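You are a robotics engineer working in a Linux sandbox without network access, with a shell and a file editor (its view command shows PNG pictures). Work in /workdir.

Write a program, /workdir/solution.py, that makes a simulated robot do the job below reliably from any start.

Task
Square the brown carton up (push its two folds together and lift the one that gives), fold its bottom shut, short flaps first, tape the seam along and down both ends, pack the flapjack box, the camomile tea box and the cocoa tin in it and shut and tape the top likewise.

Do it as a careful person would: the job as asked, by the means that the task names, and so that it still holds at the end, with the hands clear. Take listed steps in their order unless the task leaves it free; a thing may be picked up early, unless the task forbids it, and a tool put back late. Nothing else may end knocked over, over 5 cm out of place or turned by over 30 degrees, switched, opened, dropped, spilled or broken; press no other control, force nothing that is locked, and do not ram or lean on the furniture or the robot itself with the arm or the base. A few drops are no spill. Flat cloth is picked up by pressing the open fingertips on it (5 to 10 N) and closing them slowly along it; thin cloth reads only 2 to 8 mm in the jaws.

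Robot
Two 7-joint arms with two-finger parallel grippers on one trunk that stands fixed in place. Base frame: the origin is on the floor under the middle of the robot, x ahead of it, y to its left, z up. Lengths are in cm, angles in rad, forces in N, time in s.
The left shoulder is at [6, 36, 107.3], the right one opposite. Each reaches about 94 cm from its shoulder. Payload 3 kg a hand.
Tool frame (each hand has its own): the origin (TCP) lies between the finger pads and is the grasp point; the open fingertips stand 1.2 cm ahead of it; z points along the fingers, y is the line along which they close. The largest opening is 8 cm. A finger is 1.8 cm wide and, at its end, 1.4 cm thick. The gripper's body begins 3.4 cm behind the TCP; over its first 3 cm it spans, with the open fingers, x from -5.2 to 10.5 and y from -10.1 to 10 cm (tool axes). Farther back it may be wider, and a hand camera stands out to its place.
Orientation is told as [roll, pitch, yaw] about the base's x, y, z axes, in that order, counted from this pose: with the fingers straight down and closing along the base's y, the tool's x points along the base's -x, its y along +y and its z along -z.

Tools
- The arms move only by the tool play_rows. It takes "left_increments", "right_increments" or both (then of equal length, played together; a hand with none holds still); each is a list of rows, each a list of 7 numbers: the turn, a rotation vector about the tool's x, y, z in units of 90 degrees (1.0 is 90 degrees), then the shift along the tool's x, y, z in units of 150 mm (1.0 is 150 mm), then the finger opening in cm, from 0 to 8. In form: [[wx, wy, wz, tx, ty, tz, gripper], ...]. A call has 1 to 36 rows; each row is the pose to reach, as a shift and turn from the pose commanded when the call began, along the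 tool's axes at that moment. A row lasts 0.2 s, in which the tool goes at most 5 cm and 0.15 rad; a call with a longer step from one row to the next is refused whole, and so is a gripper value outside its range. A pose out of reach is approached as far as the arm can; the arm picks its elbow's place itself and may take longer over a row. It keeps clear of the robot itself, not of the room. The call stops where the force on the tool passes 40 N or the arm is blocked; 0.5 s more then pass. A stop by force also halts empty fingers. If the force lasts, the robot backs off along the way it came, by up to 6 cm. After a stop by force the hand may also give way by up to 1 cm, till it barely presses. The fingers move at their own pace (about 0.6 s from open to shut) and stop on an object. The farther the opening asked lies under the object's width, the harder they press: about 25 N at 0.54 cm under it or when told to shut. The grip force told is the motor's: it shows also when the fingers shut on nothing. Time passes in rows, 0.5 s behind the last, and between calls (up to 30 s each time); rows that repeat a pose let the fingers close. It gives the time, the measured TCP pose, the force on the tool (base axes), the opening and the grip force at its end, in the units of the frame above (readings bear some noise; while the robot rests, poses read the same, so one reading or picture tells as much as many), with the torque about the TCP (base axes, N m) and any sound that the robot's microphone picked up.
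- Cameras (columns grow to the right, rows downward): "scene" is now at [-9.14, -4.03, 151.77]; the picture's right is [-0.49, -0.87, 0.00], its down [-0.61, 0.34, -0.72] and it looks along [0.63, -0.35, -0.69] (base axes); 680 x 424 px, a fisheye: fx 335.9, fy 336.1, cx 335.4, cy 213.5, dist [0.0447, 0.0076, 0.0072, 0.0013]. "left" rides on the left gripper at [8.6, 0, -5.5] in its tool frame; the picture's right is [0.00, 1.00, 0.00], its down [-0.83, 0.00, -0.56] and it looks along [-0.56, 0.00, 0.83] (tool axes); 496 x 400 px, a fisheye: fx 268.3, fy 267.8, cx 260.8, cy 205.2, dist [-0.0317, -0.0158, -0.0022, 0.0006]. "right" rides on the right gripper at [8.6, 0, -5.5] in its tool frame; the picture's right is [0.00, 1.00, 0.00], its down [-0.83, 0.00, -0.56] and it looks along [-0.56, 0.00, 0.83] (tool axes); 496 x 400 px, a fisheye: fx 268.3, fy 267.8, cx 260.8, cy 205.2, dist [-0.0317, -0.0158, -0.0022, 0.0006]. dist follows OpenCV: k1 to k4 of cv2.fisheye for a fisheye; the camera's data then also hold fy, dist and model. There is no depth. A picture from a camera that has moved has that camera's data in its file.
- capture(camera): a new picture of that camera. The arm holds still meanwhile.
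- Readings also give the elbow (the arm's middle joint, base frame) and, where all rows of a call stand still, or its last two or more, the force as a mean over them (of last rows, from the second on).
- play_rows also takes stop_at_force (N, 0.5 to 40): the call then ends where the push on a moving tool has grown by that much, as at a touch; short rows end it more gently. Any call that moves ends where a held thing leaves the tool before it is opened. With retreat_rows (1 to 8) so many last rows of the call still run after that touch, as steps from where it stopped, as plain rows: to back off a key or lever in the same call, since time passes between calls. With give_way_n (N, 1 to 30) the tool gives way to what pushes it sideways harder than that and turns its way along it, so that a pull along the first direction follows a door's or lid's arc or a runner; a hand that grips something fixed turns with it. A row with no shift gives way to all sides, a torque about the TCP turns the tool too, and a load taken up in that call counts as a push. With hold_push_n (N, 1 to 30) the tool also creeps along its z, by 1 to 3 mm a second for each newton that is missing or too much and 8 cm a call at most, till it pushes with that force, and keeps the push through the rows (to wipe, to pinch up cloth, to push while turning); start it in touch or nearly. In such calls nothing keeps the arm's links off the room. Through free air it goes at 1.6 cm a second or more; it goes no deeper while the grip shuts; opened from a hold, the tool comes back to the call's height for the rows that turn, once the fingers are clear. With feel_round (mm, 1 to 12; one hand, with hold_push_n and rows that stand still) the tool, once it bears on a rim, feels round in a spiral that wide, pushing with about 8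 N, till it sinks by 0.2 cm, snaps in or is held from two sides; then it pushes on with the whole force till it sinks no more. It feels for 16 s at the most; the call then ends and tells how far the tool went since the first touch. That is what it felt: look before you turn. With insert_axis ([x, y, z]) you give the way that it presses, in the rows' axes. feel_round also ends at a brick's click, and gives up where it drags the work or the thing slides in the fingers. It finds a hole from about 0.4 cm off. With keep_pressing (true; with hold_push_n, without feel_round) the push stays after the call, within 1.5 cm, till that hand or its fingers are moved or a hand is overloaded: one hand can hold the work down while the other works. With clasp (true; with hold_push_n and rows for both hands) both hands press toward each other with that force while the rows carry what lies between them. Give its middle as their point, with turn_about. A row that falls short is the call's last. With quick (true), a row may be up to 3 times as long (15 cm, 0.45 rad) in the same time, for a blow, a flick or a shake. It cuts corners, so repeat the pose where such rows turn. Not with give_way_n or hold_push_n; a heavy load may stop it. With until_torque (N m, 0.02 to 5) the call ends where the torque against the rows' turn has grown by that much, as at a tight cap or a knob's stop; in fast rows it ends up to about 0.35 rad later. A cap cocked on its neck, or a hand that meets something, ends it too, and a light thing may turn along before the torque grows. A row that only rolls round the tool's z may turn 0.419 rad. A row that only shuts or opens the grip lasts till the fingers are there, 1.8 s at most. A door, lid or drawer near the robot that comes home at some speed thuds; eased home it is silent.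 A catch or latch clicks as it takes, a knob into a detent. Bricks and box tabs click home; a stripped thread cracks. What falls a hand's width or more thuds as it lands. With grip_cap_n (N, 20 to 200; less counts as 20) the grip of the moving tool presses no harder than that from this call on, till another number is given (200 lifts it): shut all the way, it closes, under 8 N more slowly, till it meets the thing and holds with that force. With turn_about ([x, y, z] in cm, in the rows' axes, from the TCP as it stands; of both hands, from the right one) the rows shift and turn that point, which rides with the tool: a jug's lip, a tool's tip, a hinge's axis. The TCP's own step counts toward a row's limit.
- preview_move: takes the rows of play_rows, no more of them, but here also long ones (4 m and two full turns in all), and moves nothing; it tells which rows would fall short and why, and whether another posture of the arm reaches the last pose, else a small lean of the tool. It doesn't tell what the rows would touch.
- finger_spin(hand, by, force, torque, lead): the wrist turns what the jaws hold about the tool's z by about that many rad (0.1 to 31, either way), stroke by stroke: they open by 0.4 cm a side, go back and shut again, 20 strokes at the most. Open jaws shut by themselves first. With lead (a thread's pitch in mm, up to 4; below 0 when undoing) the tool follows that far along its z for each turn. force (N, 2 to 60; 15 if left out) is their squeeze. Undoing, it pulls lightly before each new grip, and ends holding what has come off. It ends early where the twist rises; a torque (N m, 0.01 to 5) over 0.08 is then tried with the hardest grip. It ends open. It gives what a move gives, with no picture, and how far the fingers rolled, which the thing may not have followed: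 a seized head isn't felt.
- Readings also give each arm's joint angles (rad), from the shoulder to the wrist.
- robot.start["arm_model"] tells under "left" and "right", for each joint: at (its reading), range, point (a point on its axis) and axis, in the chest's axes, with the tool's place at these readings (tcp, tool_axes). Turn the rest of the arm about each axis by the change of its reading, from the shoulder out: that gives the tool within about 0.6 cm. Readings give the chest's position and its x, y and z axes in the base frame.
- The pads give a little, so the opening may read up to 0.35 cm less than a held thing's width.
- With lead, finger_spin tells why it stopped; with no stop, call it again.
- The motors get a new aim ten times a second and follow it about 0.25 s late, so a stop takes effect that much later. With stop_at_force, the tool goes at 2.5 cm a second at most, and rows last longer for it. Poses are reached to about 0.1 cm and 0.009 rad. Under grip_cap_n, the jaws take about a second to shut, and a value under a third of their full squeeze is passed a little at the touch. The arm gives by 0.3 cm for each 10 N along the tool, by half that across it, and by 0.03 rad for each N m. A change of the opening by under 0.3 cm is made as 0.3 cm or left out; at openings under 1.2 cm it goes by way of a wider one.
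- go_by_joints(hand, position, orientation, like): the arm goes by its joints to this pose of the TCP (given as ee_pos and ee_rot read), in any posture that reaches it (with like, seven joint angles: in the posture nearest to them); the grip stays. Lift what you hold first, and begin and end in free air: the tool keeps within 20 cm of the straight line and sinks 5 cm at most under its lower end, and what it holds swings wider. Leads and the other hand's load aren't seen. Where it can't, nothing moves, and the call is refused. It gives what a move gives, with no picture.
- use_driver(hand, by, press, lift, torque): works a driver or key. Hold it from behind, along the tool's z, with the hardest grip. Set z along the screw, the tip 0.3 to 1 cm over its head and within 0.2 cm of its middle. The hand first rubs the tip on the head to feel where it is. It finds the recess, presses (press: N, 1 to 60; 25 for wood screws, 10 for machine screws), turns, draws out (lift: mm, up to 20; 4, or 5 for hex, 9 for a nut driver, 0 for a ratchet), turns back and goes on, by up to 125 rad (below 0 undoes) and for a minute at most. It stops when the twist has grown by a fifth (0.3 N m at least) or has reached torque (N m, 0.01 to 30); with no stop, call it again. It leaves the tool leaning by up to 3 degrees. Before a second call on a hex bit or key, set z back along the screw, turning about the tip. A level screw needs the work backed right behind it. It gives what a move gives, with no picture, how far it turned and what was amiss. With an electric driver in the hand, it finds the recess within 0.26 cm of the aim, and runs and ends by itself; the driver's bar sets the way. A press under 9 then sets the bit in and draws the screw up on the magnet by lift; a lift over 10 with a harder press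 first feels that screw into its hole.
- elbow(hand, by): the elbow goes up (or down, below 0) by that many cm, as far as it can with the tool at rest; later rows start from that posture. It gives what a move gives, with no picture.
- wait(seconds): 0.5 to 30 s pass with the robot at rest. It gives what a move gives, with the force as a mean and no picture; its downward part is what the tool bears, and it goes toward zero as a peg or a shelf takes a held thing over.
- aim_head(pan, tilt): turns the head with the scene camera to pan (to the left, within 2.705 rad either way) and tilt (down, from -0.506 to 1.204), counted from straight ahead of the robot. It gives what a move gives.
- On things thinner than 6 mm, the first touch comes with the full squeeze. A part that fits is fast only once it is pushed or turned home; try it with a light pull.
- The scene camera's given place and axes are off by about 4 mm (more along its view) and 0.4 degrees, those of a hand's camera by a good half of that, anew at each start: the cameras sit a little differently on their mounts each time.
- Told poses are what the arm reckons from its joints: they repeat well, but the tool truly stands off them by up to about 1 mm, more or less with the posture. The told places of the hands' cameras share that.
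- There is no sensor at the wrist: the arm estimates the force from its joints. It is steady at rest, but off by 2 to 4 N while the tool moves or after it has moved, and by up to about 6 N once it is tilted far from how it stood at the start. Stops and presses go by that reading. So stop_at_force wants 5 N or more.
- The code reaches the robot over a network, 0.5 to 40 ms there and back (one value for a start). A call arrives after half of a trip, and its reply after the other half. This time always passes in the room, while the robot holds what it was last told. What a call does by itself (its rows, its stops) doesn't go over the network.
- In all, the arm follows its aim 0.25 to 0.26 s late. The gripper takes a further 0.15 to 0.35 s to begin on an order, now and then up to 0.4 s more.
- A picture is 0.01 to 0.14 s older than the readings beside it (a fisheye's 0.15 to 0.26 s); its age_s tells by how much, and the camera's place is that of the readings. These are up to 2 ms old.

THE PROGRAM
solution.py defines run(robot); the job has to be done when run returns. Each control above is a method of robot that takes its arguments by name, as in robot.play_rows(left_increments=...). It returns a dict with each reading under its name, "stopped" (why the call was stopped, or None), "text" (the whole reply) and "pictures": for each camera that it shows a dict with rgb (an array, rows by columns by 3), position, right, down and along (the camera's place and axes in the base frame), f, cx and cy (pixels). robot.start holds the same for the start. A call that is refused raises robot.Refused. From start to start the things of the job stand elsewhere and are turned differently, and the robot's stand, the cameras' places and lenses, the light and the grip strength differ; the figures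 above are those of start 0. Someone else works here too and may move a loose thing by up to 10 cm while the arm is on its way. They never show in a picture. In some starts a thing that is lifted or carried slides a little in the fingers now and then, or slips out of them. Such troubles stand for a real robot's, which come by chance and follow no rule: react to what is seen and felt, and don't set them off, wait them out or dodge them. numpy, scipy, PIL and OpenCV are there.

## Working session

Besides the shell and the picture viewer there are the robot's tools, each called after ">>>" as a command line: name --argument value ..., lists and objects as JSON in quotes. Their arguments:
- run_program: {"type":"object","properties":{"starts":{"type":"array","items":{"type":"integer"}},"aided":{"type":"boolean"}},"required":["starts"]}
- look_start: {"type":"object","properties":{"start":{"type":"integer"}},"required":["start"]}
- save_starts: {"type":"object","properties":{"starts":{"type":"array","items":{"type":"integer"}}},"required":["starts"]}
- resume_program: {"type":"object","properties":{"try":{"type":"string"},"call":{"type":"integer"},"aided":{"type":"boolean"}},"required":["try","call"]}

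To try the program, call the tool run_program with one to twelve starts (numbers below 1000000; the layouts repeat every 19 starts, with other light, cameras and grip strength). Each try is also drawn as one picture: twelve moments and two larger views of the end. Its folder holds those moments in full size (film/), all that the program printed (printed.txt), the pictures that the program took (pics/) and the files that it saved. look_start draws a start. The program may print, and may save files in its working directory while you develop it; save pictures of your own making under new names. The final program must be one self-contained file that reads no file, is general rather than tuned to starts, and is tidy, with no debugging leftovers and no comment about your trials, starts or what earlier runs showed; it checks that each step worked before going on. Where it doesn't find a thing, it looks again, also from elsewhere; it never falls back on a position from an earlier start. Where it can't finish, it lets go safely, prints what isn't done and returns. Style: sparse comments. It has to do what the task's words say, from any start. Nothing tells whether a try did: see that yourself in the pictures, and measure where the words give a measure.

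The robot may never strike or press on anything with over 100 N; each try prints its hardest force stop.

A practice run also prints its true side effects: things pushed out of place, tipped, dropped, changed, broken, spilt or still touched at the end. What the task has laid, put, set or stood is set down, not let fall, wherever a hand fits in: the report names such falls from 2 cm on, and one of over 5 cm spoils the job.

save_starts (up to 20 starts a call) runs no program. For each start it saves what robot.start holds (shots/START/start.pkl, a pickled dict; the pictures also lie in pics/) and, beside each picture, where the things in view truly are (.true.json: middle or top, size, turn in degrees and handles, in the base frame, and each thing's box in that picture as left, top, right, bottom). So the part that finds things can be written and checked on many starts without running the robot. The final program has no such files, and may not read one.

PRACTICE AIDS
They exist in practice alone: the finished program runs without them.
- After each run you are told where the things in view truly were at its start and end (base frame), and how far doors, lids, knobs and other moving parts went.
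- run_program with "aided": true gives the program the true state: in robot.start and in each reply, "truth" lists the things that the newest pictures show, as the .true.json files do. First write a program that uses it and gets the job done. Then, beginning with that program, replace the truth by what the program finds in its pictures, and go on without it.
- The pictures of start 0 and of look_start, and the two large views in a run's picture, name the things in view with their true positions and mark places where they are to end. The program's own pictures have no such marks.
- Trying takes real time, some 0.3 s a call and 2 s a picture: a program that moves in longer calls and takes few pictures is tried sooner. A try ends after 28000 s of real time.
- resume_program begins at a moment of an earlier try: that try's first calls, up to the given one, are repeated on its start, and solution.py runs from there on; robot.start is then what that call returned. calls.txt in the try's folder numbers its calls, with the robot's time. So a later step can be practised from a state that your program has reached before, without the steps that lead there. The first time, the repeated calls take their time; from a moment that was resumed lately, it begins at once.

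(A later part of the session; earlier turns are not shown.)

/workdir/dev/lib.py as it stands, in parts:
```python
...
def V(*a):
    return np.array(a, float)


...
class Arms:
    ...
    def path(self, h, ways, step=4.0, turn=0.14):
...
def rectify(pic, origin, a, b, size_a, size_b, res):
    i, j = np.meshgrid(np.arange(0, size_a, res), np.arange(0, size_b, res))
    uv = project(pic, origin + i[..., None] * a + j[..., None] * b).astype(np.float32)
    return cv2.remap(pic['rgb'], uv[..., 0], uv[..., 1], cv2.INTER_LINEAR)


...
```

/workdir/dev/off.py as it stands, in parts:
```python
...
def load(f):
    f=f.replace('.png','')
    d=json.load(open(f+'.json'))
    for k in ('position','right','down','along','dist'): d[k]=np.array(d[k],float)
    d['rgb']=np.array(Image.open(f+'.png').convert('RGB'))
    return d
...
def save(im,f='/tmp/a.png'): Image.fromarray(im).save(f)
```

```bash
cd /workdir; for n in 4 5 6 7 8; do echo "#### e$n"; cat dev/e$n.py; done
```

```text
#### e4
def tool(out, tilt, cam_out=False):
    t=np.radians(tilt)
    return frame(-Z*np.cos(t)-out*np.sin(t), out if cam_out else -out)
def edge(R, out):
    s = -np.sign(R[:,0]@out)
    return R@V(0.9*s,0,1.2)
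def cs(d): return np.cos(np.radians(d)), np.sin(np.radians(d))
def carry(A,p,yaw,tilt,q,yaw2):
    R=down(yaw)@rot(Y,-tilt); R2=down(yaw2)@rot(Y,-tilt)
    A.via('left',[(V(p[0],p[1],92),R,8.0),(p,)],step=3); A.grip('left',0.0)
    A.via('left',[(p+Z*10,),(V(q[0],q[1],p[2]+10),R2),(V(q[0],q[1],p[2]+0.1),)],step=3); A.grip('left',8.0)
    A.move('left',V(q[0],q[1],92))
def square(A,c,a):
    tl, zl, tr, zr = (9,74.38,15,74.87)
    RL, RR = tool(-a, tl), tool(a, tr)
    pl = c-11.3*a+Z*(zl-74)-edge(RL,-a); pr = c+26.3*a+Z*(zr-74)-edge(RR,a)
    A.both([(pl+Z*10, RL, 4.0)], [(pr+Z*10, RR, 4.0)])
    A.both([(pl+Z*1,)], [(pr+Z*1,)], step=2)
    A.both([(pl,)], [(pr,)], step=0.5)
    A.both([(pl+a*1.4,)], [(pr-a*1.4,)], step=0.3)
    hinge = c+11*a+Z*0.35
    def pose(th, pre, tL, zL, xL, tR, r, o):
        t=np.radians(th); RL=tool(-a,tL); RR=tool(a,tR)
        return (c-11*a+a*(pre+xL)+Z*zL-edge(RL,-a), RL), (hinge+r*(a*np.cos(t)+Z*np.sin(t))+a*(o-pre)-edge(RR,a), RR)
    for p in [(6,1.1,9,.38,0,15,15,0),(13,1.0,9,.38,0,15,15,0),(20,0.9,9,.38,0,15,15,0),(30,0.7,15,.55,0,15,15,0),(45,0.5,28,.95,0.2,15,14.8,0.2),(60,0.3,40,1.3,0.3,15,14.6,0.3),(75,0.2,47,1.5,0.0,20,14.4,0.35),(85,0.1,56,2.4,0.0,20,14.2,0.35),(92,0.1,61,2.9,-0.3,20,14.1,0.35)]:
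        w=pose(*p); A.both([w[0]],[w[1]],step=1.0,turn=0.06)
def carton(A,tag=''):
    t=state(A,tag)['brown carton']; return V(*t['centre'][:2],74), rot(Z,t['yaw'])@X
def run(robot):
    A = Arms(robot)
    robot.aim_head(pan=-0.15, tilt=0.72)
    carry(A,V(60.6,16.3,78),0,0,(56,37),0)
    carry(A,V(71.8,6.3,77),-28,0,(71,37),0)
    carry(A,V(86.4,13.5,77.5)-rot(Z,28)@X*1.5,28,25,(85,37),0)
    c = V(66.6,-15.1,74); a = rot(Z,-87)@X
    m = c+7.5*a
    A.both([(V(55,25,105),down(0))], [(m+Z*10, down(3), 8.0)])
    A.move('right', m+Z*3)
    A.move('right', m+Z*2.15, step=0.3)
    A.move('right', V(66,-17.5,76.15), down(0), step=1.5)
    A.move('right', V(60,-45,100))
    c,a=carton(A,'flat'); b=np.cross(Z,a)
    square(A,c,a)
    A.move('left', A.p['left']-a*3+Z*5); c,a=carton(A,'left off'); b=np.cross(Z,a)
    yaw=np.degrees(np.arctan2(b[1],b[0]))
    p=c-7*a+Z*(15.35+1.2)
    A.via('left',[(c-20*a+Z*22,),(p+Z*4-a*5,down(yaw),6.0),(p+Z*1,)]); 
    A.move('left',p-Z*0.6,step=0.4); state(A,'pressed')
    A.move('right',A.p['right']+Z*3+a*3,step=1); state(A,'right off')
    h = c+10.65*a-5.2*b+Z*8
    def fp(phi, r, yaw):
        co,si=cs(phi); d = -b*co-a*si; n = a*co-b*si
        z = -a*cs(yaw)[0]+b*cs(yaw)[1]
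        return h+d*r+n*(0.35+1.4*abs(np.sin(np.radians(phi-yaw))))-z*1.2, frame(z, Z), 0.0
    p,R,g = fp(-15,5.5,0)
    A.via('right',[(c+25*a+Z*22,),(p+Z*12+a*4, R, 0.0),(p,)]); state(A,'ready')
    for phi,r,yaw in [(10,5.5,0),(30,5.5,5),(50,5.5,10),(70,5,18),(90,4.5,25),(100,4,33),(108,3.8,40)]:
        A.move('right', *fp(phi,r,yaw), step=1.0); state(A,phi)
    A.move('left',A.p['left']+Z*3,step=0.5); state(A,'left off')
    for phi,r,yaw in [(100,4,33),(90,4.5,25),(70,5,18),(50,5.5,10),(20,5.5,5)]:
        A.move('right', *fp(phi,r,yaw), step=1.0); state(A,phi)
#### e5
def run(robot):
    A = Arms(robot)
    A.move('left',V(55,25,108),down(0),8.0)
    c,a=carton(A); b=np.cross(Z,a)
    C0=np.column_stack([a,b,Z]); m0=c+Z*7.7
    loc=V(8.8,-11.5,7.85); Rl=frame(V(-1,1,0),V(-1,-1,0))
    p,R=m0+C0@loc,C0@Rl
    A.via('right',[(A.p['right']+a*6-b*3,),(p-R[:,2]*6,R,3.0)])
    A.move('right',p,step=1); A.say('in'); A.grip('right',0.0); A.say('pinched'); state(A)
    C1=np.column_stack([-Y,-Z,X]); m1=V(66,-10,87.05)
    rv=Rot.from_matrix(C1@C0.T).as_rotvec()
    ways=[(p+Z*4,)]
    for t in np.linspace(0,1,7)[1:]:
        C=Rot.from_rotvec(rv*t).as_matrix()@C0; m=m0+(m1-m0)*t+Z*(3+6*np.sin(np.pi*t))
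        ways.append((m+C@loc,C@Rl))
    A.via('right',ways,step=2,turn=0.08); A.say('hang'); pose_of(A)
    A.move('right',m1+C1@loc,step=0.5); A.say('down'); pose_of(A)
    A.grip('right',3.0); pose_of(A,'open')
    A.move('right',A.p['right']-A.R['right'][:,2]*6)
    A.move('right',V(55,-40,112),down(0)); pose_of(A,'clear')
#### e6
def run(robot):
    A = Arms(robot)
    M0=V(66.15,-10.3,74); M=V(62,-3,74)
    p=V(58.5,-9.8,98.9)
    A.via('right',[(p+Z*6,down(-90),3.0),(p,)],step=3); A.grip('right',0.0)
    A.via('right',[(M0+(M-M0)*t+rot(Z,65*t)@(p-M0)+Z*0.3,down(-90+65*t)) for t in np.linspace(0,1,7)]+[(M+rot(Z,65)@(p-M0),)],step=2,turn=0.1)
    A.grip('right',3.0); A.via('right',[(A.p['right']+Z*6,),(V(55,-40,112),)]); M,s=standing(A,'turned')
    yaw=np.degrees(np.arctan2(s[1],s[0]))
    R=down(yaw-90)@rot(Y,10); print(R@X)
    A.via('left',[(press_pose(M,-s,11,92.3,0,R,-4)[0],R,0.0),press_pose(M,-s,11,92.3,0,R,-0.5)])
    for phi,dz,back in [(0,0.4,0),(8,0.5,0),(16,0.5,0),(25,0.4,0),(40,0.3,0),(60,0.2,0.3),(80,0.2,0.8),(92,0.2,1)]:
        A.move('left',*press_pose(M,-s,11,92.3,phi,R,dz,back),step=0.5); state(A,phi)
    for phi in (85,75,60,45,30):
        A.move('left',*press_pose(M,-s,11,92.3,phi,R,0,1),step=0.5); state(A,phi)
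    A.move('left',A.p['left']+Z*6); standing(A)
#### e7
def run(robot):
    A = Arms(robot)
    M,s=standing(A); t=np.cross(Z,s); M=M-s*0.0
    yaw=np.degrees(np.arctan2(s[1],s[0]))
    R=down(yaw-90)@rot(Y,23)
    for d in (-s,s):
        f=lambda phi,r,dz=0: face_pose(M,d,11,92.3,phi,r,R,t*0.7,dz)
        A.via('left',[(f(35,6.5)[0]+Z*4,R,0.0),f(35,6.5)])
        for phi,r,dz in [(60,6,0),(80,5,0.1),(95,4,0.2),(110,3.3,0.3),(122,3,0.4)]:
            A.move('left',*f(phi,r,dz),step=0.7); state(A,phi)
        robot.wait(seconds=3)
        for phi,r in [(100,4),(80,5),(60,6),(40,6.5)]:
            A.move('left',*f(phi,r),step=1); state(A,phi)
        A.move('left',A.p['left']+Z*4)
    standing(A); robot.wait(seconds=10); state(A,'later')
#### e8
def run(robot):
    A = Arms(robot)
    M=V(61.2,-2.75,74); s=rot(Z,-30)@X; t=np.cross(Z,s)
    p=M+t*3.2+Z*(92.3+0.35+1.2-74)
    for dz in (-1,-1.8,-2.6):
        A.move('left',p+Z*dz,step=0.5); state(A,dz)
    f=lambda phi,dz,r=7.45: long_pose(M,-t,phi,25,dz,r,-s*4)
    q,Rr=f(0,-0.6)
    A.via('right',[(q-t*5+Z*6,Rr,0.0),(q,)])
    for phi,dz in ((0,0.4),(7,0.5),(14,0.55),(22,0.5),(32,0.45),(42,0.4)):
        A.move('right',*f(phi,dz),step=0.5); state(A,phi)
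    A.move('left',p+Z*2,step=0.5); state(A,'left up')
    A.via('left',[(p+Z*10,),(p+Z*13+t*10,)]); state(A,'left up')
    for phi,r in ((60,7.2),(75,6.5),(90,5)):
        A.move('right',*f(phi,0.4,r),step=1); state(A,phi)
    g=lambda phi,dz,r=7.45: long_pose(M,t,phi,25,dz,r,s*0)
    q,Rl=g(0,-0.6)
    A.via('left',[(q+t*3+Z*5,Rl,0.0),(q,)])
    for phi,dz,r in ((0,0.4,7.45),(7,0.5,7.45),(14,0.55,7.45),(25,0.5,7.45),(42,0.4,7.45),(60,0.4,7.2),(75,0.4,6.5),(90,0.4,5)):
        A.move('left',*g(phi,dz,r),step=0.7); state(A,phi)
    A.both([(A.p['left']+t*4+Z*10,)],[(A.p['right']-t*4+Z*10,)],step=1); standing(A,'free')
```

```bash
cd /workdir; for n in 13 14 15 16 18 19 20 22 23; do echo "#### e$n"; cat dev/e$n.py; done; cat dev/off.py dev/tile.py
```

```text
#### e13
def run(robot):
    A = Arms(robot)
    M,s=standing(A); t=np.cross(Z,s); yaw=np.degrees(np.arctan2(s[1],s[0]))
    gy=28; u=rot(Z,gy)@X; v=np.cross(Z,u)
    g=V(81.9,-57.9,76.9)-4.6*u-1.5*v
    A.move('right',V(62,-38,108))
    A.jump('right',V(70,-55,95),down(gy),like=[-0.25,0.7,0,1.6,0,0.9,-0.8])
    R=down(yaw)@rot(Y,-40); tip=R@V(0.9,0,1.2)
    p=M-s*7.5+Z*19-tip
    A.via('left',[(V(*A.p['left'][:2],108),),(p+Z*10,R,5.0),(p+Z*5.5,)])
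    A.via('left',[(p+Z*3,None,3.5),(p+Z*1,None,2.5),(p-Z*0.1,)],step=0.5); state(A,'held')
    A.move('left',p-Z*0.9,step=0.5); state(A,'held'); M,s=standing(A); t=np.cross(Z,s)
    A.via('right',[(g+Z*8,None,6.0),(g,)],step=2); A.grip('right',0.0)
    r=V(66,-44,76.9)
    A.via('right',[(g+(r-g)*k,down(gy+(-100-gy)*k)) for k in (.33,.66,1)],step=2,turn=0.1); show(A,'turned')
    A.grip('right',5.0)
    r=r+rot(Z,-100)@X*0.4
    A.move('right',r,down(-100)@rot(Y,BETA),step=0.5); A.say('tilted'); A.grip('right',0.0); show(A,'regrip')
    A.via('right',[(p,R@rot(Y,BETA)) for p,R in [gun_lift(r,-100,th) for th in (5,15,25,35,45,55)]],step=2,turn=0.1); show(A,'raised')
    P=M+s*14+Z*14
    q,Rg=gp(P,t,-30)
    A.via('right',[(q-t*22+Z*3,gp(P,t,0)[1]),(q-t*10,Rg),(q,)],step=3,turn=0.1); show(A,'ready')
    print(A.last.keys(), A.joints('right'))
#### e14
def run(robot):
    A = Arms(robot)
    M=V(61.2,-2.55,74); s=rot(Z,-33)@X; t=np.cross(Z,s); top=92.85
    A.g['left']=2.5
    if A.width('right')<1: return
    A.move('left',A.p['left']-Z*0.9,step=0.3)
    def G(x,z,l,step=0.5,**kw):
        held=A.p['left'],A.R['left']
        st=A.move('right',*gp(M+s*x+Z*(top-74+z),t,l),step=step,turn=0.06 if step<1 else 0.12,**kw)
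        F=A.force('right'); T=rot(Y,BETA)@A.ori('right').T@np.array(A.last['right_torque'])
        q=roller_at(A)-M
        print('%.1f %.1f %d:'%(x,z,l),'F%.0f,%.0f T%.2f w%.2f q%.2f,%.2f L%.0f,%.0f %s'%(F@s,F[2],T[2],A.width('right'),q@s,q[2]+74-top,A.force('left')@s,A.force('left')[2],heard(A)),'stop' if st else '')
        if st: A.sync('left'); A.move('left',*held)
        return q@s,q[2]+74-top
    G(13.3,-5,-70,2)
    x,z=G(11.8,-5,-70,0.1,stop_at_force=5)
    w=x-1.2; x-=0.35
    G(x,-5,-70); G(x,-3.5,-74); G(x,-2,-78); G(x,-0.1,-82)
    for a,l in ((30,-58),(60,-28),(90,0)): G(w+0.88*cs(a)[0],0.88*cs(a)[1]+0.05,l)
    z=0.93
    G(7,z,2); G(3,z,2); show(A,'mid')
    A.via('left',[(A.p['left']+Z*2.5,),(A.p['left']+Z*6-s*3+t*6,)],step=1)
    R=tool(t,50,True); q=M+t*6.3+Z*(top-74)-R@V(0.9,0,1.2)
    A.via('left',[(q+Z*5+t*6,R,4.0),(q+Z*0.5,)]); A.move('left',q-Z*0.6,step=0.3); A.say()
    G(-4,z,2,.8); G(-10.5,z,2,.8); G(-12.3,z,2); G(-13.3,z,20,1); G(-13.5,-0.3,82,1)
    x,_=G(-11.8,-0.3,82,0.1,stop_at_force=5); x+=0.35
    G(x,-0.3,82); G(x,-2,82); G(x,-4,82); G(x,-5.5,82); G(x-0.3,-5.5,60,1); G(x-0.3,-5.5,48); G(x-0.3,-5.5,42); G(x-0.3,-5.5,36); G(x-3,-5.5,36,1); G(x-3,3,20,2)
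    show(A,'done')
    A.move('left',q+Z*3+t*4)
    A.via('right',[(A.p['right']-t*20+s*10,)],step=2)
    pl,Rl=look_pose(M+t*12+Z*24-s*22,M+Z*17-s*11,Z)
    A.move('left',pl,Rl); show(A,'look','left')
    pl2,Rl2=look_pose(M+t*16+Z*25,M+Z*17,Z)
    pl,Rl=look_pose(M+t*17+Z*22+s*17,M+Z*15+s*6,Z)
    A.via('left',[(pl2+Z*3,Rl2),(pl,Rl)]); show(A,'look','left'); A.shot('scene')
#### e15
def run(robot):
    A = Arms(robot)
    M=V(61.2,-2.55,74); s=rot(Z,-33)@X; t=np.cross(Z,s); top=92.85
    A.g['left']=4.0
    if A.width('right')<1: return
    def G(x,z,l,step=0.5,**kw):
        st=A.move('right',*gp(M+s*x+Z*(top-74+z),t,l),step=step,turn=0.06 if step<1 else 0.12,**kw)
        F=A.force('right'); T=rot(Y,BETA)@A.ori('right').T@np.array(A.last['right_torque'])
        q=roller_at(A)-M
        print('%.1f %.1f %d:'%(x,z,l),'F%.0f,%.0f T%.2f w%.2f q%.2f,%.2f %s'%(F@s,F[2],T[2],A.width('right'),q@s,q[2]+74-top,heard(A)),'stop' if st else '')
    for l in (70,60,52,45,38,31,24): G(-11.85,-5.5,l)
    G(-14,-5.5,30); G(-17,-5.5,30); G(-20,-5,30,1); G(-20,3,10,2)
    A.move('left',A.p['left']+Z*8+t*6)
    r=V(66,-44,76.9)
    low=[(p,R@rot(Y,BETA)) for p,R in [gun_lift(r,-100,th) for th in (55,45,35,25,15,5,0)]]
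    A.via('right',[(A.p['right']-t*18+s*14,),(low[0][0]+Z*6,low[0][1]),low[0]],step=3,turn=0.1)
    A.via('right',low[1:],step=2,turn=0.1); A.grip('right',6.0); show(A,'down')
    A.move('right',A.p['right']+Z*20)
    M,s=standing(A); t=np.cross(Z,s)
    RR=frame(t,-Z); RL=frame(-t*cs(35)[0]-Z*cs(35)[1],Z)
    C=M+Z*(85.5-74)
    def both(th,z,gap):
        c=V(C[0],C[1],z)
        return (c+t*(7.85+gap)-RL@V(0.9,0,1.2),RL,0.0),(c-t*(7.85+1.2+gap),RR@rot(Z,th),8.0)
    l,r=both(0,85.5,4)
    A.jump('right',r[0]-t*5+Z*12,RR,like=[-0.45,0.7,0.55,2.35,2.1,1.2,-3.1]); print(A.joints('right'))
    A.both([(l[0]+Z*12,RL,0.0),l],[(r[0]+Z*2,RR,8.0),r],step=3)
    for gap in (0.5,-0.1,-0.35):
        l,r=both(0,85.5,gap); A.both([l],[r],step=0.5); A.say(gap)
    def zc(th):
        co,si=cs(th); return 74+max(11.5*co,-7.35*co)+11.35*abs(si)+0.8
    for ths in ((0,15,30,45),(60,75,90),(105,120,135),(150,165,180)):
        w=[both(th,zc(th),-0.35) for th in ths]
        A.both([a for a,b in w],[b for a,b in w],step=2,turn=0.12); state(A,ths[-1]); print(A.joints('right'))
    l,r=both(180,81.35,-0.35); A.both([l],[r],step=0.4); state(A,'set')
    l,r=both(180,81.35,3); A.both([l],[r],step=1); standing(A,'free')
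    A.both([(l[0]+Z*22+t*4,)],[(r[0]+Z*22-t*4,)]); pose_of(A)
#### e16
def run(robot):
    A = Arms(robot)
    M=V(62.5,-3.45,74); s=rot(Z,-29)@X; t=np.cross(Z,s)
    RR=frame(t,-Z); RL=tool(t,60,True)
    def both(th,z,gap):
        c=V(M[0],M[1],z)
        return (c+t*(7.85+gap)-RL@V(-0.9,0,1.2),RL,0.0),(c-t*(7.85+1.2+gap),RR@rot(Z,th),8.0)
    l,r=both(0,85.5,4)
    A.both([(l[0]+Z*10,RL,0.0),l],[(r[0]+Z*2,RR,8.0),r],step=3); print(A.joints('left'),A.joints('right'))
    for gap in (0.5,-0.1,-0.35):
        l,r=both(0,85.5,gap); A.both([l],[r],step=0.5); A.say(gap)
    def zc(th):
        co,si=cs(th); return 74+max(11.5*co,-7.35*co)+11.35*abs(si)+0.8
    for ths in ((0,15,30,45),(60,75,90),(105,120,135),(150,165,180)):
        pl,pr=[],[]
        for th in np.arange(ths[0]-(10 if ths[0] else 0),ths[-1]+1,5):
            l,r=both(th,zc(th),-0.35); pl.append(l); pr.append(r)
        A.play({'left':pl,'right':pr}); state(A,ths[-1]); print(A.joints('right'))
    l,r=both(180,81.35,-0.35); A.both([l],[r],step=0.4); state(A,'set')
    l,r=both(180,81.35,3); A.both([l],[r],step=1); state(A,'free')
    A.both([(l[0]+Z*22+t*4,)],[(r[0]+Z*22-t*4,)]); pose_of(A)
#### e18
def run(robot):
    A = Arms(robot)
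    M=V(62.65,-3.5,74); s=rot(Z,-29)@X; t=np.cross(Z,s)
    f=lambda d,phi: out_pose(M,d,7.5,85.3,phi)
    A.jump('right',*up(f(-t,-6),14)[:2],like=[0,0.3,0.2,2.1,0,1.2,0])
    A.both([up(f(t,-6),10),f(t,-6)],[up(f(-t,-6),10),f(-t,-6)],step=3)
    ph=(10,30,50,70,90,110)
    A.both([f(t,p) for p in ph],[f(-t,p) for p in ph],step=0.8); state(A,'spread')
    ph=(90,70,50)
    A.both([f(t,p) for p in ph],[f(-t,p) for p in ph],step=1)
    A.both([(A.p['left']+Z*12,),(V(60,25,104),down(30))],[(A.p['right']+Z*12,),(V(55,-42,110),down(0))])
    M,s,t=upright(A,'rest'); yaw=np.degrees(np.arctan2(t[1],t[0]))
    def fetch(p,R,g):
        A.via('left',[(V(p[0],p[1],100),R,g),(p+Z*4,)]); A.move('left',p,step=1.5); A.grip('left',0.0); A.say('grip')
        A.move('left',V(p[0],p[1],101))
    def enter(q,R):
        A.move('left',V(q[0],q[1],101),R); A.move('left',V(q[0],q[1],91),step=2); A.move('left',q+Z*1,step=1); A.say('in')
    P=rot(Y,25)
    fetch(V(56,37.1,79.2),down(yaw)@P,8.0)
    R=down(yaw)@P; q=M-t*1.5+Z*7
    enter(q,R); upright(A,'in')
    def rolled(ph,lift=0):
        co,si=cs(ph); return M-t*1.5+s*6.0*si+Z*(0.9+5.2*co+2.7*si+lift),rot(t,-ph)@R
    for ph in (12,24,35):
        A.move('left',*rolled(ph,0.8),step=0.7,turn=0.08); A.say(ph)
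    A.move('left',*rolled(35),step=0.4); A.say('low'); upright(A); print(A.joints('left'))
    A.grip('left',8.0); upright(A,'open')
    A.via('left',[rolled(35,3),rolled(18,3.5),rolled(0,4)],step=1,turn=0.1); A.say('unrolled')
    A.via('left',[(V(*A.p['left'][:2],101),),(V(66,30,101),down(0)@P)]); M,s,t=upright(A,'tin')
    yaw=np.degrees(np.arctan2(t[1],t[0]))
    fetch(V(71.1-1.5,37.1,77.8),down(0)@P,8.0)
    q=M-t*1.5+Z*(0.4+3.8); enter(q,down(yaw)@P); A.move('left',q+Z*0.1,step=0.4); A.say('low'); upright(A); A.shot('left')
    A.grip('left',5.6); A.move('left',V(q[0],q[1],101),step=2); A.move('left',V(75,28,101),down(7))
    carry(A,V(85.2,31.8,77.5)-rot(Z,7)@X*0,7,25,(64,33),7)
    M,s,t=upright(A,'flapjack'); yaw=np.degrees(np.arctan2(t[1],t[0]))
    P=rot(Y,10)
    fetch(V(64,33,78.4),down(7)@P,8.0)
    q=M+Z*(0.4+4.2+4.4); enter(q,down(yaw)@P); A.move('left',q+Z*0.1,step=0.4); A.say('low')
    A.grip('left',6.5); A.move('left',V(q[0],q[1],101),step=2); A.shot('left'); A.move('left',V(58,25,104),down(30)); upright(A,'tea')
#### e19
def run(robot):
    A = Arms(robot)
    M=V(62.65,-3.5,74); s=rot(Z,-29)@X; t=np.cross(Z,s)
    yaw=np.degrees(np.arctan2(t[1],t[0]))-180
    def fetch(p,R,g):
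        A.via('left',[(V(p[0],p[1],100),R,g),(p+Z*4,)]); A.move('left',p,step=1.5); A.grip('left',0.0); A.say('grip')
        A.move('left',V(p[0],p[1],101))
    def enter(q,R):
        A.move('left',V(q[0],q[1],101),R); A.move('left',V(q[0],q[1],91),step=2); A.move('left',q+Z*1,step=1); A.say('in')
    P=rot(Y,22)
    fetch(V(56,37.1,79.2),down(-90)@P,8.0)
    R=down(yaw)@P; q=M+t*1.3+Z*7
    enter(q,R)
    def rolled(ph,lift=0):
        co,si=cs(ph); return M+t*1.3-s*6.0*si+Z*(0.9+5.2*co+2.7*si+lift),rot(t,ph)@R
    for ph in (12,24,35):
        A.move('left',*rolled(ph,0.8),step=0.7,turn=0.08); A.say(ph)
    A.move('left',*rolled(35),step=0.4); A.say('low'); upright(A); print(A.joints('left'))
    A.grip('left',8.0); upright(A,'open')
    A.via('left',[rolled(35,3),rolled(18,3.5),rolled(0,4)],step=1,turn=0.1); A.say('unrolled')
    A.via('left',[(V(*A.p['left'][:2],101),),(V(66,30,101),down(0)@P)]); M,s,t=upright(A,'tin')
    yaw=np.degrees(np.arctan2(t[1],t[0]))-180
    fetch(V(71.1-1.3,37.1,77.8),down(0)@P,8.0)
    q=M+t*1.3+s*0.2+Z*(0.4+3.8); enter(q,down(yaw)@P); A.move('left',q+Z*0.1,step=0.4); A.say('low'); upright(A); A.shot('left')
    A.grip('left',5.6); A.move('left',V(q[0],q[1],101),step=2); A.move('left',V(75,28,101),down(7))
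    carry(A,V(85.2,31.8,77.5)-rot(Z,7)@X*0,7,25,(64,33),7)
    M,s,t=upright(A,'flapjack'); yaw=np.degrees(np.arctan2(t[1],t[0]))-180
    P=rot(Y,10)
    fetch(V(64,33,78.4),down(7)@P,8.0)
    q=M+s*0.2+Z*(0.4+4.2+4.4); enter(q,down(yaw)@P); A.move('left',q+Z*0.1,step=0.4); A.say('low')
    A.grip('left',6.5); A.move('left',V(q[0],q[1],101),step=2); A.shot('left'); A.move('left',V(58,25,104),down(30)); M,s,t=upright(A,'tea')
    def under(d,phi,r=6.3,tilt=45):
        # fingertips' upper edge on the outer face of a long flap
        R=tool(d,tilt,True); co,si=cs(phi)
        return M+d*(7.5-r*si+0.35*co)+Z*(85.3-74+r*co+0.35*si)-R@V(0.9*np.clip((phi+tilt-90)/10,-1,1),0,1.2),R,0.0
    o=lambda d,k:(under(d,-72)[0]+d*k[0]+Z*k[1],)+under(d,-72)[1:]
    A.both([o(t,(5,12)),o(t,(3,0)),o(t,(0,0))],[o(-t,(5,12)),o(-t,(3,0)),o(-t,(0,0))],step=3)
    for ph in (-55,-35,-15,5,20,30,-5,35,-5,42,-5):
        A.both([under(t,ph)],[under(-t,ph)],step=0.8); state(A,ph)
    A.both([(A.p['left']+t*6+Z*10,)],[(A.p['right']-t*6+Z*10,)]); upright(A,'restored')
#### e20
def run(robot):
    A = Arms(robot)
    M,s,t=upright(A)
    yaw=np.degrees(np.arctan2(t[1],t[0]))-180
    def pack(name,pitch,off,z):
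        for k in range(3):
            A.move('left',V(60,30,103),down(0),8.0); A.shot('left'); T=truth(A); A.shot('scene'); T={**T,**truth(A)}; it=T[name]
            y=(it['yaw']+135)%180-135; R=down(y)@rot(Y,pitch); h=it['size'][2]
            if it['centre'][0]>78:
                carry(A,V(*it['centre'][:2],77.5),(y+90)%180-90,25,(66,30),-60); continue
            p=V(*it['centre'][:2],74+h-0.4)+down(y)@X*off
            A.via('left',[(V(p[0],p[1],95),R,8.0),(p+Z*4,)]); A.move('left',p,step=1.5); A.grip('left',0.0); w=A.width('left')
            q=M+t*off+s*0.2+Z*(z+h-0.4-74)
            A.move('left',V(p[0],p[1],101)); A.move('left',V(q[0],q[1],101),down(yaw)@rot(Y,pitch))
            if A.width('left')<1: print('lost'); continue
            A.move('left',V(q[0],q[1],91),step=2); A.move('left',q+Z*1,step=1); A.say('in'); A.move('left',q+Z*0.1,step=0.4); A.say('low')
            A.grip('left',w+1.2); A.move('left',V(q[0],q[1],101),step=2); A.shot('left'); return
    pack('flapjack box',22,1.3,74.4); upright(A)
    pack('camomile tea box',10,0,78.6)
    A.move('left',V(58,25,104),down(-60)); M,s,t=upright(A,'packed'); zh=84.95
    R=down(yaw)@rot(Y,10)
    for d in (s,-s):
        A.via('left',[(press_pose(M,d,11,zh,0,R,-5)[0],R,0.0),press_pose(M,d,11,zh,0,R,-0.5)])
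        A.via('left',[press_pose(M,d,11,zh,phi,R,dz,back) for phi,dz,back in [(0,0.4,0),(8,0.5,0),(16,0.5,0),(25,0.4,0),(40,0.3,0),(60,0.2,0.3)]],step=0.5); state(A,60)
        f=lambda phi,r,dz=0: face_pose(M,d,11,zh,phi,r,R,0,dz)
        for phi,r,dz in [(80,6.8,0.1),(100,5.5,0.2),(118,5,0.2)]:
            A.move('left',*f(phi,r,dz),step=0.7); state(A,phi)
        A.via('left',[f(100,5.5),f(80,6.5),f(60,6.5),(f(60,6.5)[0]+Z*8,)],step=1.5); state(A,'free')
    A.move('left',V(58,25,104),down(-60)); upright(A,'shorts')
#### e22
def run(robot):
    A = Arms(robot)
    M,s,t=upright(A)
    fold_short(A,'right',M,s,-t,84.95); A.move('right',A.p['right']-t*15+Z*6); M,s,t=upright(A)
    fold_short(A,'left',M,-s,t,84.95); A.move('left',A.p['left']+t*12+Z*6); M,s,t=upright(A)
    fold_long(A,M,s,85.3,-60); upright(A,'end')
#### e23
def run(robot):
    A = Arms(robot); A.g['left']=2.5
    M,s,t=upright(A); T=truth(A)
    A.move('left',A.p['left']-Z*0.6,step=0.3); A.say()
    gun=T['red tape gun']; u=rot(Z,gun['yaw'])@X; g=V(*gun['centre'])-4.2*u-1.5*np.cross(Z,u)
    gun_up(A,g,gun['yaw'])
    if not tape(A,M,s,85.55,[(-4.6,-66),(-3.6,-70),(-2.4,-75),(-1,-79),(-0.1,-81)]): return
    gun_down(A,g); M,s,t=upright(A)
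    A.jump('right',*look_pose(M+s*24-t*12+Z*22,M+s*8+Z*9,Z)); A.shot('right')
    A.jump('left',*look_pose(M-s*22+t*10+Z*24,M-s*8+Z*9,Z)); A.shot('left')
import json, sys, glob
sys.path.insert(0, '/workdir/dev')
from lib import *
from PIL import Image, ImageDraw
def load(f):
    f=f.replace('.png','')
    d=json.load(open(f+'.json'))
    for k in ('position','right','down','along','dist'): d[k]=np.array(d[k],float)
    d['rgb']=np.array(Image.open(f+'.png').convert('RGB'))
    return d
def grid(im, a0, b0, res, step=1, lab=2):
    im=Image.fromarray(im); D=ImageDraw.Draw(im,'RGBA')
    for k in range(int(np.ceil(a0)), int(a0+im.width*res)+1):
        if k%step==0:
            D.line([((k-a0)/res,0),((k-a0)/res,im.height)],fill=(0,255,255,110 if k%5==0 else 40))
            if k%lab==0: D.text(((k-a0)/res+2,0),str(k),fill=(255,255,0))
    for k in range(int(np.ceil(b0)), int(b0+im.height*res)+1):
        if k%step==0:
            D.line([(0,(k-b0)/res),(im.width,(k-b0)/res)],fill=(0,255,255,110 if k%5==0 else 40))
            if k%lab==0: D.text((0,(k-b0)/res+1),str(k),fill=(255,255,0))
    return np.array(im)
def save(im,f='/tmp/a.png'): Image.fromarray(im).save(f)
import sys
from PIL import Image, ImageDraw
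# usage: tile.py out cols scale files...
out, cols, sc = sys.argv[1], int(sys.argv[2]), float(sys.argv[3])
ims=[]
for f in sys.argv[4:]:
    crop=None
    if '@' in f:
        f,c=f.split('@'); crop=tuple(int(v) for v in c.split(','))
    im=Image.open(f).convert('RGB')
    if crop: im=im.crop(crop)
    im=im.resize((int(im.width*sc),int(im.height*sc)),Image.LANCZOS)
    ImageDraw.Draw(im).text((3,3),f.split('/')[-1],fill=(255,255,0))
    ims.append(im)
w=max(i.width for i in ims); h=max(i.height for i in ims)
M=Image.new('RGB',(w*cols,h*((len(ims)+cols-1)//cols)))
for i,im in enumerate(ims): M.paste(im,((i%cols)*w,(i//cols)*h))
M.save(out)
```

```bash
cd /workdir; cat dev/kin.py; ls shots/1 shots/1/pics; cat shots/1/pics/000_scene.true.json | head -c 5000; ls runs | tail -70
```

```text
import pickle, sys
sys.path.insert(0,'/workdir/dev')
from lib import *
S=pickle.load(open('/workdir/shots/1/start.pkl','rb'))
M=S['arm_model']; CH=V(0,0,107.3)
def rv(a,t):
    K=np.array([[0,-a[2],a[1]],[a[2],0,-a[0]],[-a[1],a[0],0]])
    return np.eye(3)+np.sin(t)*K+(1-np.cos(t))*K@K
class Kin:
    def __init__(s,h):
        m=M[h]; s.h=h
        s.at=np.array(m['at']); s.rng=np.array(m['range']); s.pt=np.array(m['point'])+CH
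        s.ax=np.array([unit(a) for a in m['axis']]); s.tcp=np.array(m['tcp'])+CH
        s.R=Rot.from_matrix(np.array(m['tool_axes']).T).as_matrix()
    def fk(s,q,full=False):
        R=np.eye(3); t=np.zeros(3); P=[];Ax=[]
        for i in range(7):
            P.append(R@s.pt[i]+t); Ax.append(R@s.ax[i])
            Ri=rv(s.ax[i],q[i]-s.at[i]); t=R@(s.pt[i]-Ri@s.pt[i])+t; R=R@Ri
        p=R@s.tcp+t; Rt=R@s.R
        return (p,Rt,np.array(P),np.array(Ax)) if full else (p,Rt)
    def ik(s,p,R,q0,pull=None,it=80,margin=0.08):
        q=np.array(q0,float); lo,hi=s.rng[:,0]+margin,s.rng[:,1]-margin
        for k in range(it):
            pp,RR,P,Ax=s.fk(q,True)
            e=np.r_[(p-pp)/30,Rot.from_matrix(R@RR.T).as_rotvec()]
            J=np.vstack([np.cross(Ax,pp-P).T/30,Ax.T])
            Ji=J.T@np.linalg.inv(J@J.T+1e-3*np.eye(6))
            dq=Ji@e
            if k<it-10:
                u=(2*q-lo-hi)/(hi-lo); g=-0.25*u**7
                if pull is not None: g=g+0.1*(pull-q)
                dq+=(np.eye(7)-Ji@J)@g
            n=np.abs(dq).max()
            if n>0.3: dq*=0.3/n
            q=np.clip(q+dq,lo,hi)
        pp,RR=s.fk(q)
        return q,np.linalg.norm(p-pp),np.degrees(angle_between(R,RR))
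    def margin(s,q): return np.minimum(q-s.rng[:,0],s.rng[:,1]-q)
    def sols(s,p,R,n=24,seed=0):
        rg=np.random.default_rng(seed); out=[]
        for i in range(n):
            q0=s.at if i==0 else rg.uniform(s.rng[:,0],s.rng[:,1])*0.7+0.3*s.rng.mean(1)
            q,e,a=s.ik(p,R,q0)
            if e<0.1 and a<0.5 and all(np.abs(q-o).max()>0.5 for o in out): out.append(q)
        return out
    def show(s,q,tag=''):
        p,R,P,_=s.fk(q,True)
        print(tag,s.h[0],'q',np.round(q,2),'m%.2f@%d'%(s.margin(q).min(),s.margin(q).argmin()+1),'elbow',np.round(P[3]),'wrist',np.round(P[4]))
K={h:Kin(h) for h in ('left','right')}
def track(h,poses,q0=None,verbose=True,names=None):
    k=K[h]
    if q0 is None:
        S_=k.sols(*poses[0]); 
        if not S_: print(h,'no start'); return
        q0=min(S_,key=lambda q:np.abs(q-k.at)[:3].sum())
    q=q0
    for i,(p,R) in enumerate(poses):
        q,e,a=k.ik(p,R,q)
        if verbose: k.show(q,'%s %s'%(names[i] if names else i,'' if e<0.1 and a<0.5 else 'FAIL %.1f %.0f'%(e,a)))
    return q
shots/1:
pics
start.pkl

shots/1/pics:
000_left.json
000_left.png
000_left.true.json
000_right.json
000_right.png
000_right.true.json
000_scene.json
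000_scene.png
000_scene.true.json
{"time_s": 0.0, "things": [{"name": "brown carton", "centre": [66.6, -15.1, 74.2], "size": [22.0, 11.1, 0.4], "yaw": -87.0, "tilt": 0, "foot_top_z": [74.0, 74.3]}, {"name": "flapjack box", "centre": [71.8, 6.3, 76.1], "size": [13.0, 4.6, 4.2], "yaw": 152.0, "tilt": 0, "foot_top_z": [74.0, 78.2], "box": [193, 214, 223, 254]}, {"name": "brown carton inside", "top": [61.7, -15.3, 81.8], "size": [20.8, 13.8], "yaw": -87.0}, {"name": "camomile tea box", "centre": [86.4, 13.5, 76.4], "size": [11.0, 5.2, 4.8], "yaw": -152.0, "tilt": 0, "foot_top_z": [74.0, 78.8], "box": [167, 195, 198, 226]}, {"name": "cocoa tin", "centre": [60.6, 16.3, 76.8], "size": [5.4, 5.4, 5.6], "yaw": 78.0, "tilt": 0, "foot_top_z": [74.0, 79.6], "box": [169, 254, 193, 281]}, {"name": "brown carton back bottom flap", "centre": [58.1, -30.5, 75.1], "handles": [[55.3, -34.3, 75.1]], "moves": "turns", "axis": [0.06, -1.0, 0.0], "pivot": [61.9, -30.3, 75.1], "now": 0.0, "shut_open": [90.0, 0.0], "box": [295, 211, 367, 249]}, {"name": "brown carton back wall", "centre": [67.5, -30.0, 75.1], "moves": "turns", "axis": [-1.0, -0.06, 0.0], "pivot": [68.1, -41.0, 74.9], "now": 178.0, "shut_open": [90.0, 0.0], "box": [280, 191, 355, 233]}, {"name": "brown carton front bottom flap", "centre": [57.3, -15.6, 74.2], "handles": [[54.1, -12.2, 74.2]], "moves": "turns", "axis": [-0.06, 1.0, 0.0], "pivot": [61.1, -15.4, 74.2], "now": 0.0, "shut_open": [90.0, 0.0], "box": [257, 234, 323, 270]}, {"name": "brown carton back top flap", "centre": [76.8, -29.5, 75.1], "handles": [[79.8, -29.3, 75.1]], "moves": "turns", "axis": [-0.06, 1.0, 0.0], "pivot": [73.0, -29.7, 75.1], "now": 0.0, "shut_open": [90.0, 0.0], "box": [274, 179, 338, 211]}, {"name": "brown carton left bottom flap", "centre": [57.5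, -12.0, 74.8], "handles": [[54.6, -14.6, 74.9]], "moves": "turns", "axis": [0.06, -1.0, 0.03], "pivot": [61.3, -11.8, 74.8], "now": 0.0, "shut_open": [90.0, 0.0], "box": [249, 233, 301, 268]}, {"name": "brown carton left wall", "centre": [66.4, -11.5, 74.8], "moves": "turns", "axis": [-1.0, -0.06, 0.0], "pivot": [66.9, -19.0, 74.9], "now": 2.0, "shut_open": [90.0, 0.0], "box": [239, 212, 294, 251]}, {"name": "brown carton front top flap", "centre": [76.0, -14.5, 74.2], "handles": [[79.0, -14.4, 74.2]], "moves": "turns", "axis": [0.06, -1.0, 0.0], "pivot": [72.2, -14.7, 74.2], "now": 0.0, "shut_open": [90.0, 0.0]}, {"name": "brown carton left top flap", "centre": [75.4, -11.0, 74.8], "handles": [[78.4, -10.9, 74.8]], "moves": "turns", "axis": [-0.06, 1.0, -0.03], "pivot": [71.6, -11.3, 74.8], "now": 0.0, "shut_open": [90.0, 0.0], "box": [235, 199, 280, 227]}, {"name": "red tape gun", "centre": [81.9, -57.9, 76.9], "size": [30.7, 12.5, 5.8], "yaw": 28.0, "tilt": 0, "foot_top_z": [74.0, 79.8], "handles": [[74.4, -63.8, 76.9]], "box": [346, 141, 409, 180]}]}002_start0
003_start0
004_start0
005_start0
006_start0
007_start0
008_start0
008_start1
008_start2
008_start3
008_start4
008_start5
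008_start6
008_start7
008_start8
008_start9
009_start1
010_start1
011_start1
012_start1
013_start1
014_start1
015_start1
016_start1
017_start1
018_start1
019_start1
020_start1
021_start1
022_start1
023_start1
024_start1
025_start1
026_start1
027_start1
028_start1
029_start1
030_start1
031_start1
032_start1
033_start1
034_start1
035_start1
036_start1
037_start1
038_start1
039_start1
040_start1
041_start1
042_start1
043_start1
044_start1
045_start1
046_start1
047_start1
048_start1
049_start1
```

```bash
cd /workdir; python dev/tile.py /tmp/a.png 4 0.62 $(for i in 0 1 2 3 4 5 6 7 8 9 10 11 12 13 14 15 16 17 18; do echo shots/$i/pics/000_scene.png@60,80,620,400; done); cat shots/1/pics/000_left.json; ls runs/008_start0/pics runs/049_start1/pics
```

```text
{"position": [58.02, 16.05, 112.66], "right": [-0.0, 1.0, -0.0009], "down": [0.8272, 0.0006, 0.5619], "along": [0.5619, -0.0007, -0.8272], "f": 268.3, "cx": 260.8, "cy": 205.2, "fy": 267.8, "dist": [-0.0317, -0.0158, -0.0022, 0.0006], "model": "fisheye", "age_s": 0.226}runs/008_start0/pics:
000_left.json
000_left.png
000_right.json
000_right.png
000_scene.json
000_scene.png
004_left.json
004_left.png
005_right.json
005_right.png
008_scene.json
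008_scene.png

runs/049_start1/pics:
502_scene.json
502_scene.png
503_scene.json
503_scene.png
509_right.json
509_right.png
511_right.json
511_right.png
526_scene.json
526_scene.png
553_scene.json
553_scene.png
555_scene.json
555_scene.png
557_right.json
557_right.png
559_left.json
559_left.png
```

View /tmp/a.png

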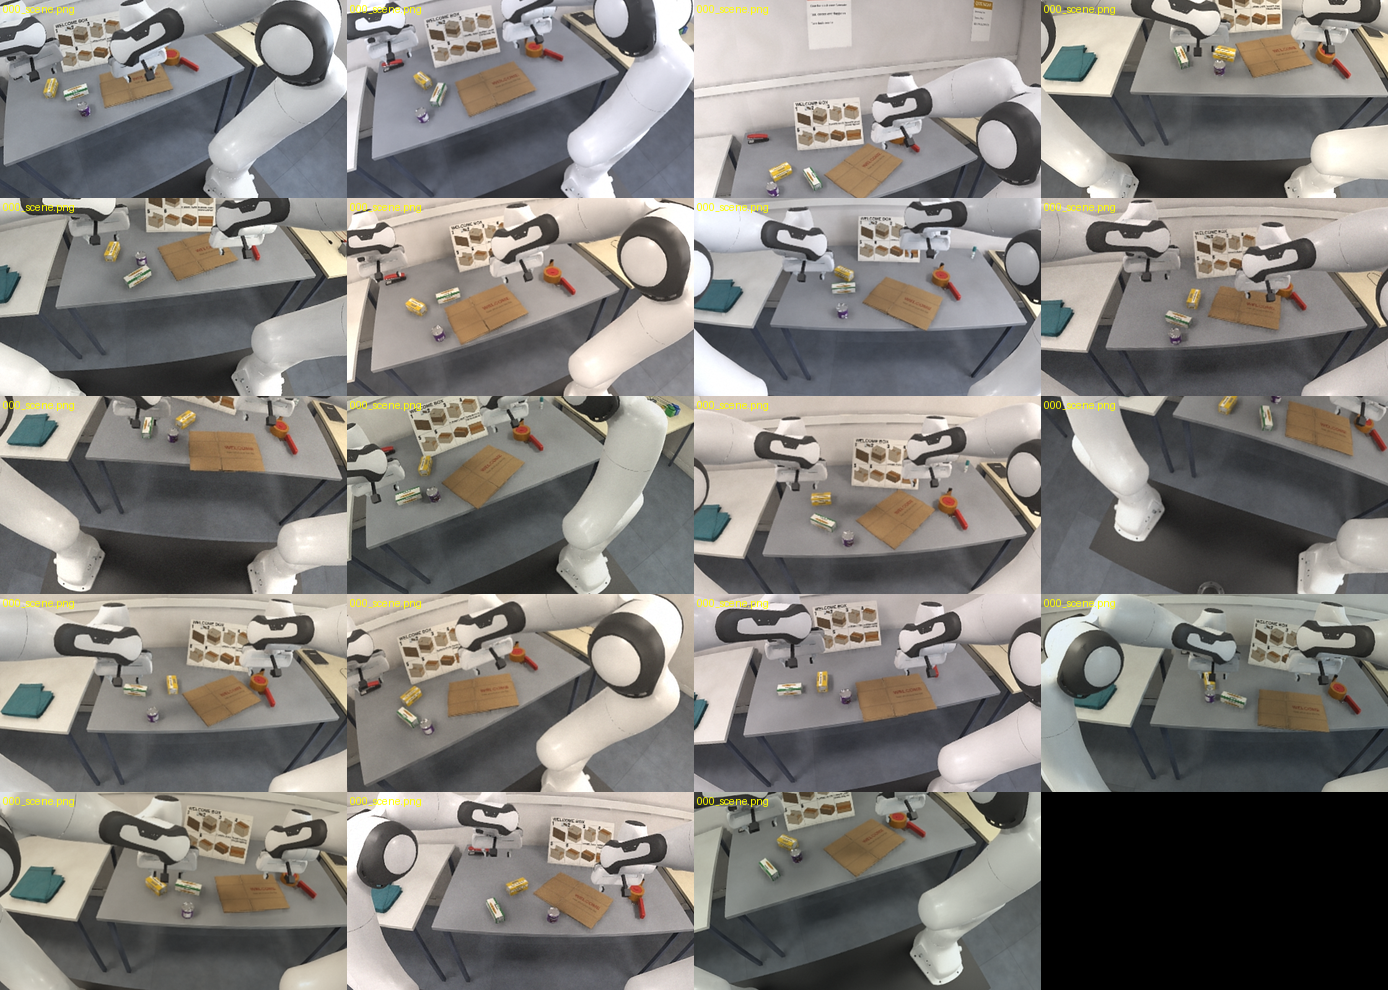

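```bash
cd /workdir; cat > /tmp/l.py <<'E'
import json,glob
for i in range(19):
    T={}
    for f in glob.glob(f'shots/{i}/pics/*.true.json'):
        for t in json.load(open(f))['things']: T[t['name']]=t
    s='%2d '%i
    for k in ('brown carton','flapjack box','camomile tea box','cocoa tin','red tape gun'):
        t=T.get(k); s+=('%s(%4.0f,%4.0f,%5.0f) '%(k[:4],*t['centre'][:2],t['yaw']) if t else '-')
    s+=str({k[:7]:[round(v) for v in t.get('centre',[])[:2]] for k,t in T.items() if 'carton' not in k and k not in ('flapjack box','camomile tea box','cocoa tin','red tape gun')})
    print(s)
E
python /tmp/l.py
cat > /tmp/m.py <<'E'
import sys; sys.path.insert(0,'/workdir/dev')
from off import *
rows=[]
for s in (0,3,5,9):
    r=[]
    for f in ('004_left','005_right'):
        p=load(f'/workdir/runs/008_start{s}/pics/{f}')
        y0=60 if 'left' in f else 0
        im=rectify(p,V(110,y0,74),-Y,-X,100 if 'left' in f else 100,72,0.22)
        r.append(im)
    p=load(f'/workdir/runs/008_start{s}/pics/008_scene'); r.append(rectify(p,V(110,60,74),-Y,-X,130,72,0.22))
    rows.append(np.hstack(r))
save(np.vstack(rows))
E
python /tmp/m.py
```

```text
 0 brow(  74, -19,  -99) flap(  79,   5,   88) camo(  90,  19,  162) coco(  64,   3, -133) -{}
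 1 brow(  67, -15,  -87) flap(  72,   6,  152) camo(  86,  14, -152) coco(  61,  16,   78) red (  82, -58,   28) {}
 2 brow(  68, -26,  -61) flap(  72,  -4, -164) camo(  80,  12,  -65) coco(  68,  17,  122) -{}
 3 brow(  73, -26,  -74) flap(  69,  17,   23) camo(  72,  -5,   74) coco(  61,  -3, -109) -{}
 4 brow(  70, -21,  -75) flap(  59,   4,  122) camo(  79,  17,  166) coco(  70,   2,   38) -{}
 5 brow(  62,  -8,  -82) flap(  81,   0,   94) camo(  78,  19, -139) coco(  56,   9,  161) -{}
 6 -flap(  79,  14,  -83) camo(  92,  15, -123) coco(  61,  13,  177) -{}
 7 -flap(  63,   9,   64) camo(  77,   1,  166) coco(  51,  10,  155) -{}
 8 brow(  62, -13,  -86) flap(  74,  20, -177) camo(  82,   1,  142) coco(  68,   6,  -36) -{}
 9 brow(  62, -14,  -63) flap(  66,  19,  -92) camo(  84,   7,  -19) coco(  61,   7,  -69) red (  81, -54,    1) {}
10 brow(  66, -17,  -49) flap(  66,  16, -119) camo(  84,  19,   94) coco(  54,   4,  -53) red (  70, -53,    2) {}
11 brow(  71, -21,  -87) flap(  64,   0,   18) camo(  66,  20,   -8) coco(  81,  -2,   77) -{}
12 brow(  70, -23,  -65) flap(  79,  18,   79) camo(  83,  -3,    4) coco(  60,   7,   84) -{}
13 brow(  70, -29, -114) flap(  72,   5,   23) camo(  86,  -1,  114) coco(  59,  -2,   23) -{}
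14 brow(  59, -24,  -91) flap(  72,  22,   86) camo(  74,   4,   -5) coco(  60,  -7,  -68) -{}
15 brow(  66, -30,  -98) flap(  70,  -6,   68) camo(  84,   8,   13) coco(  71,   6,   -6) -{}
16 brow(  69, -30,  -85) flap(  69,  -4,   75) camo(  69,  13, -134) coco(  53,  -3,   31) -{}
17 -flap(  59,  14, -151) camo(  77,   5,  124) coco(  56, -13,  -89) red (  70, -63,  -15) {}
18 brow(  64, -25,  -67) flap(  67,  20,   26) camo(  82,   8, -139) coco(  70,   4,  -72) red (  74, -58,   17) {}
```

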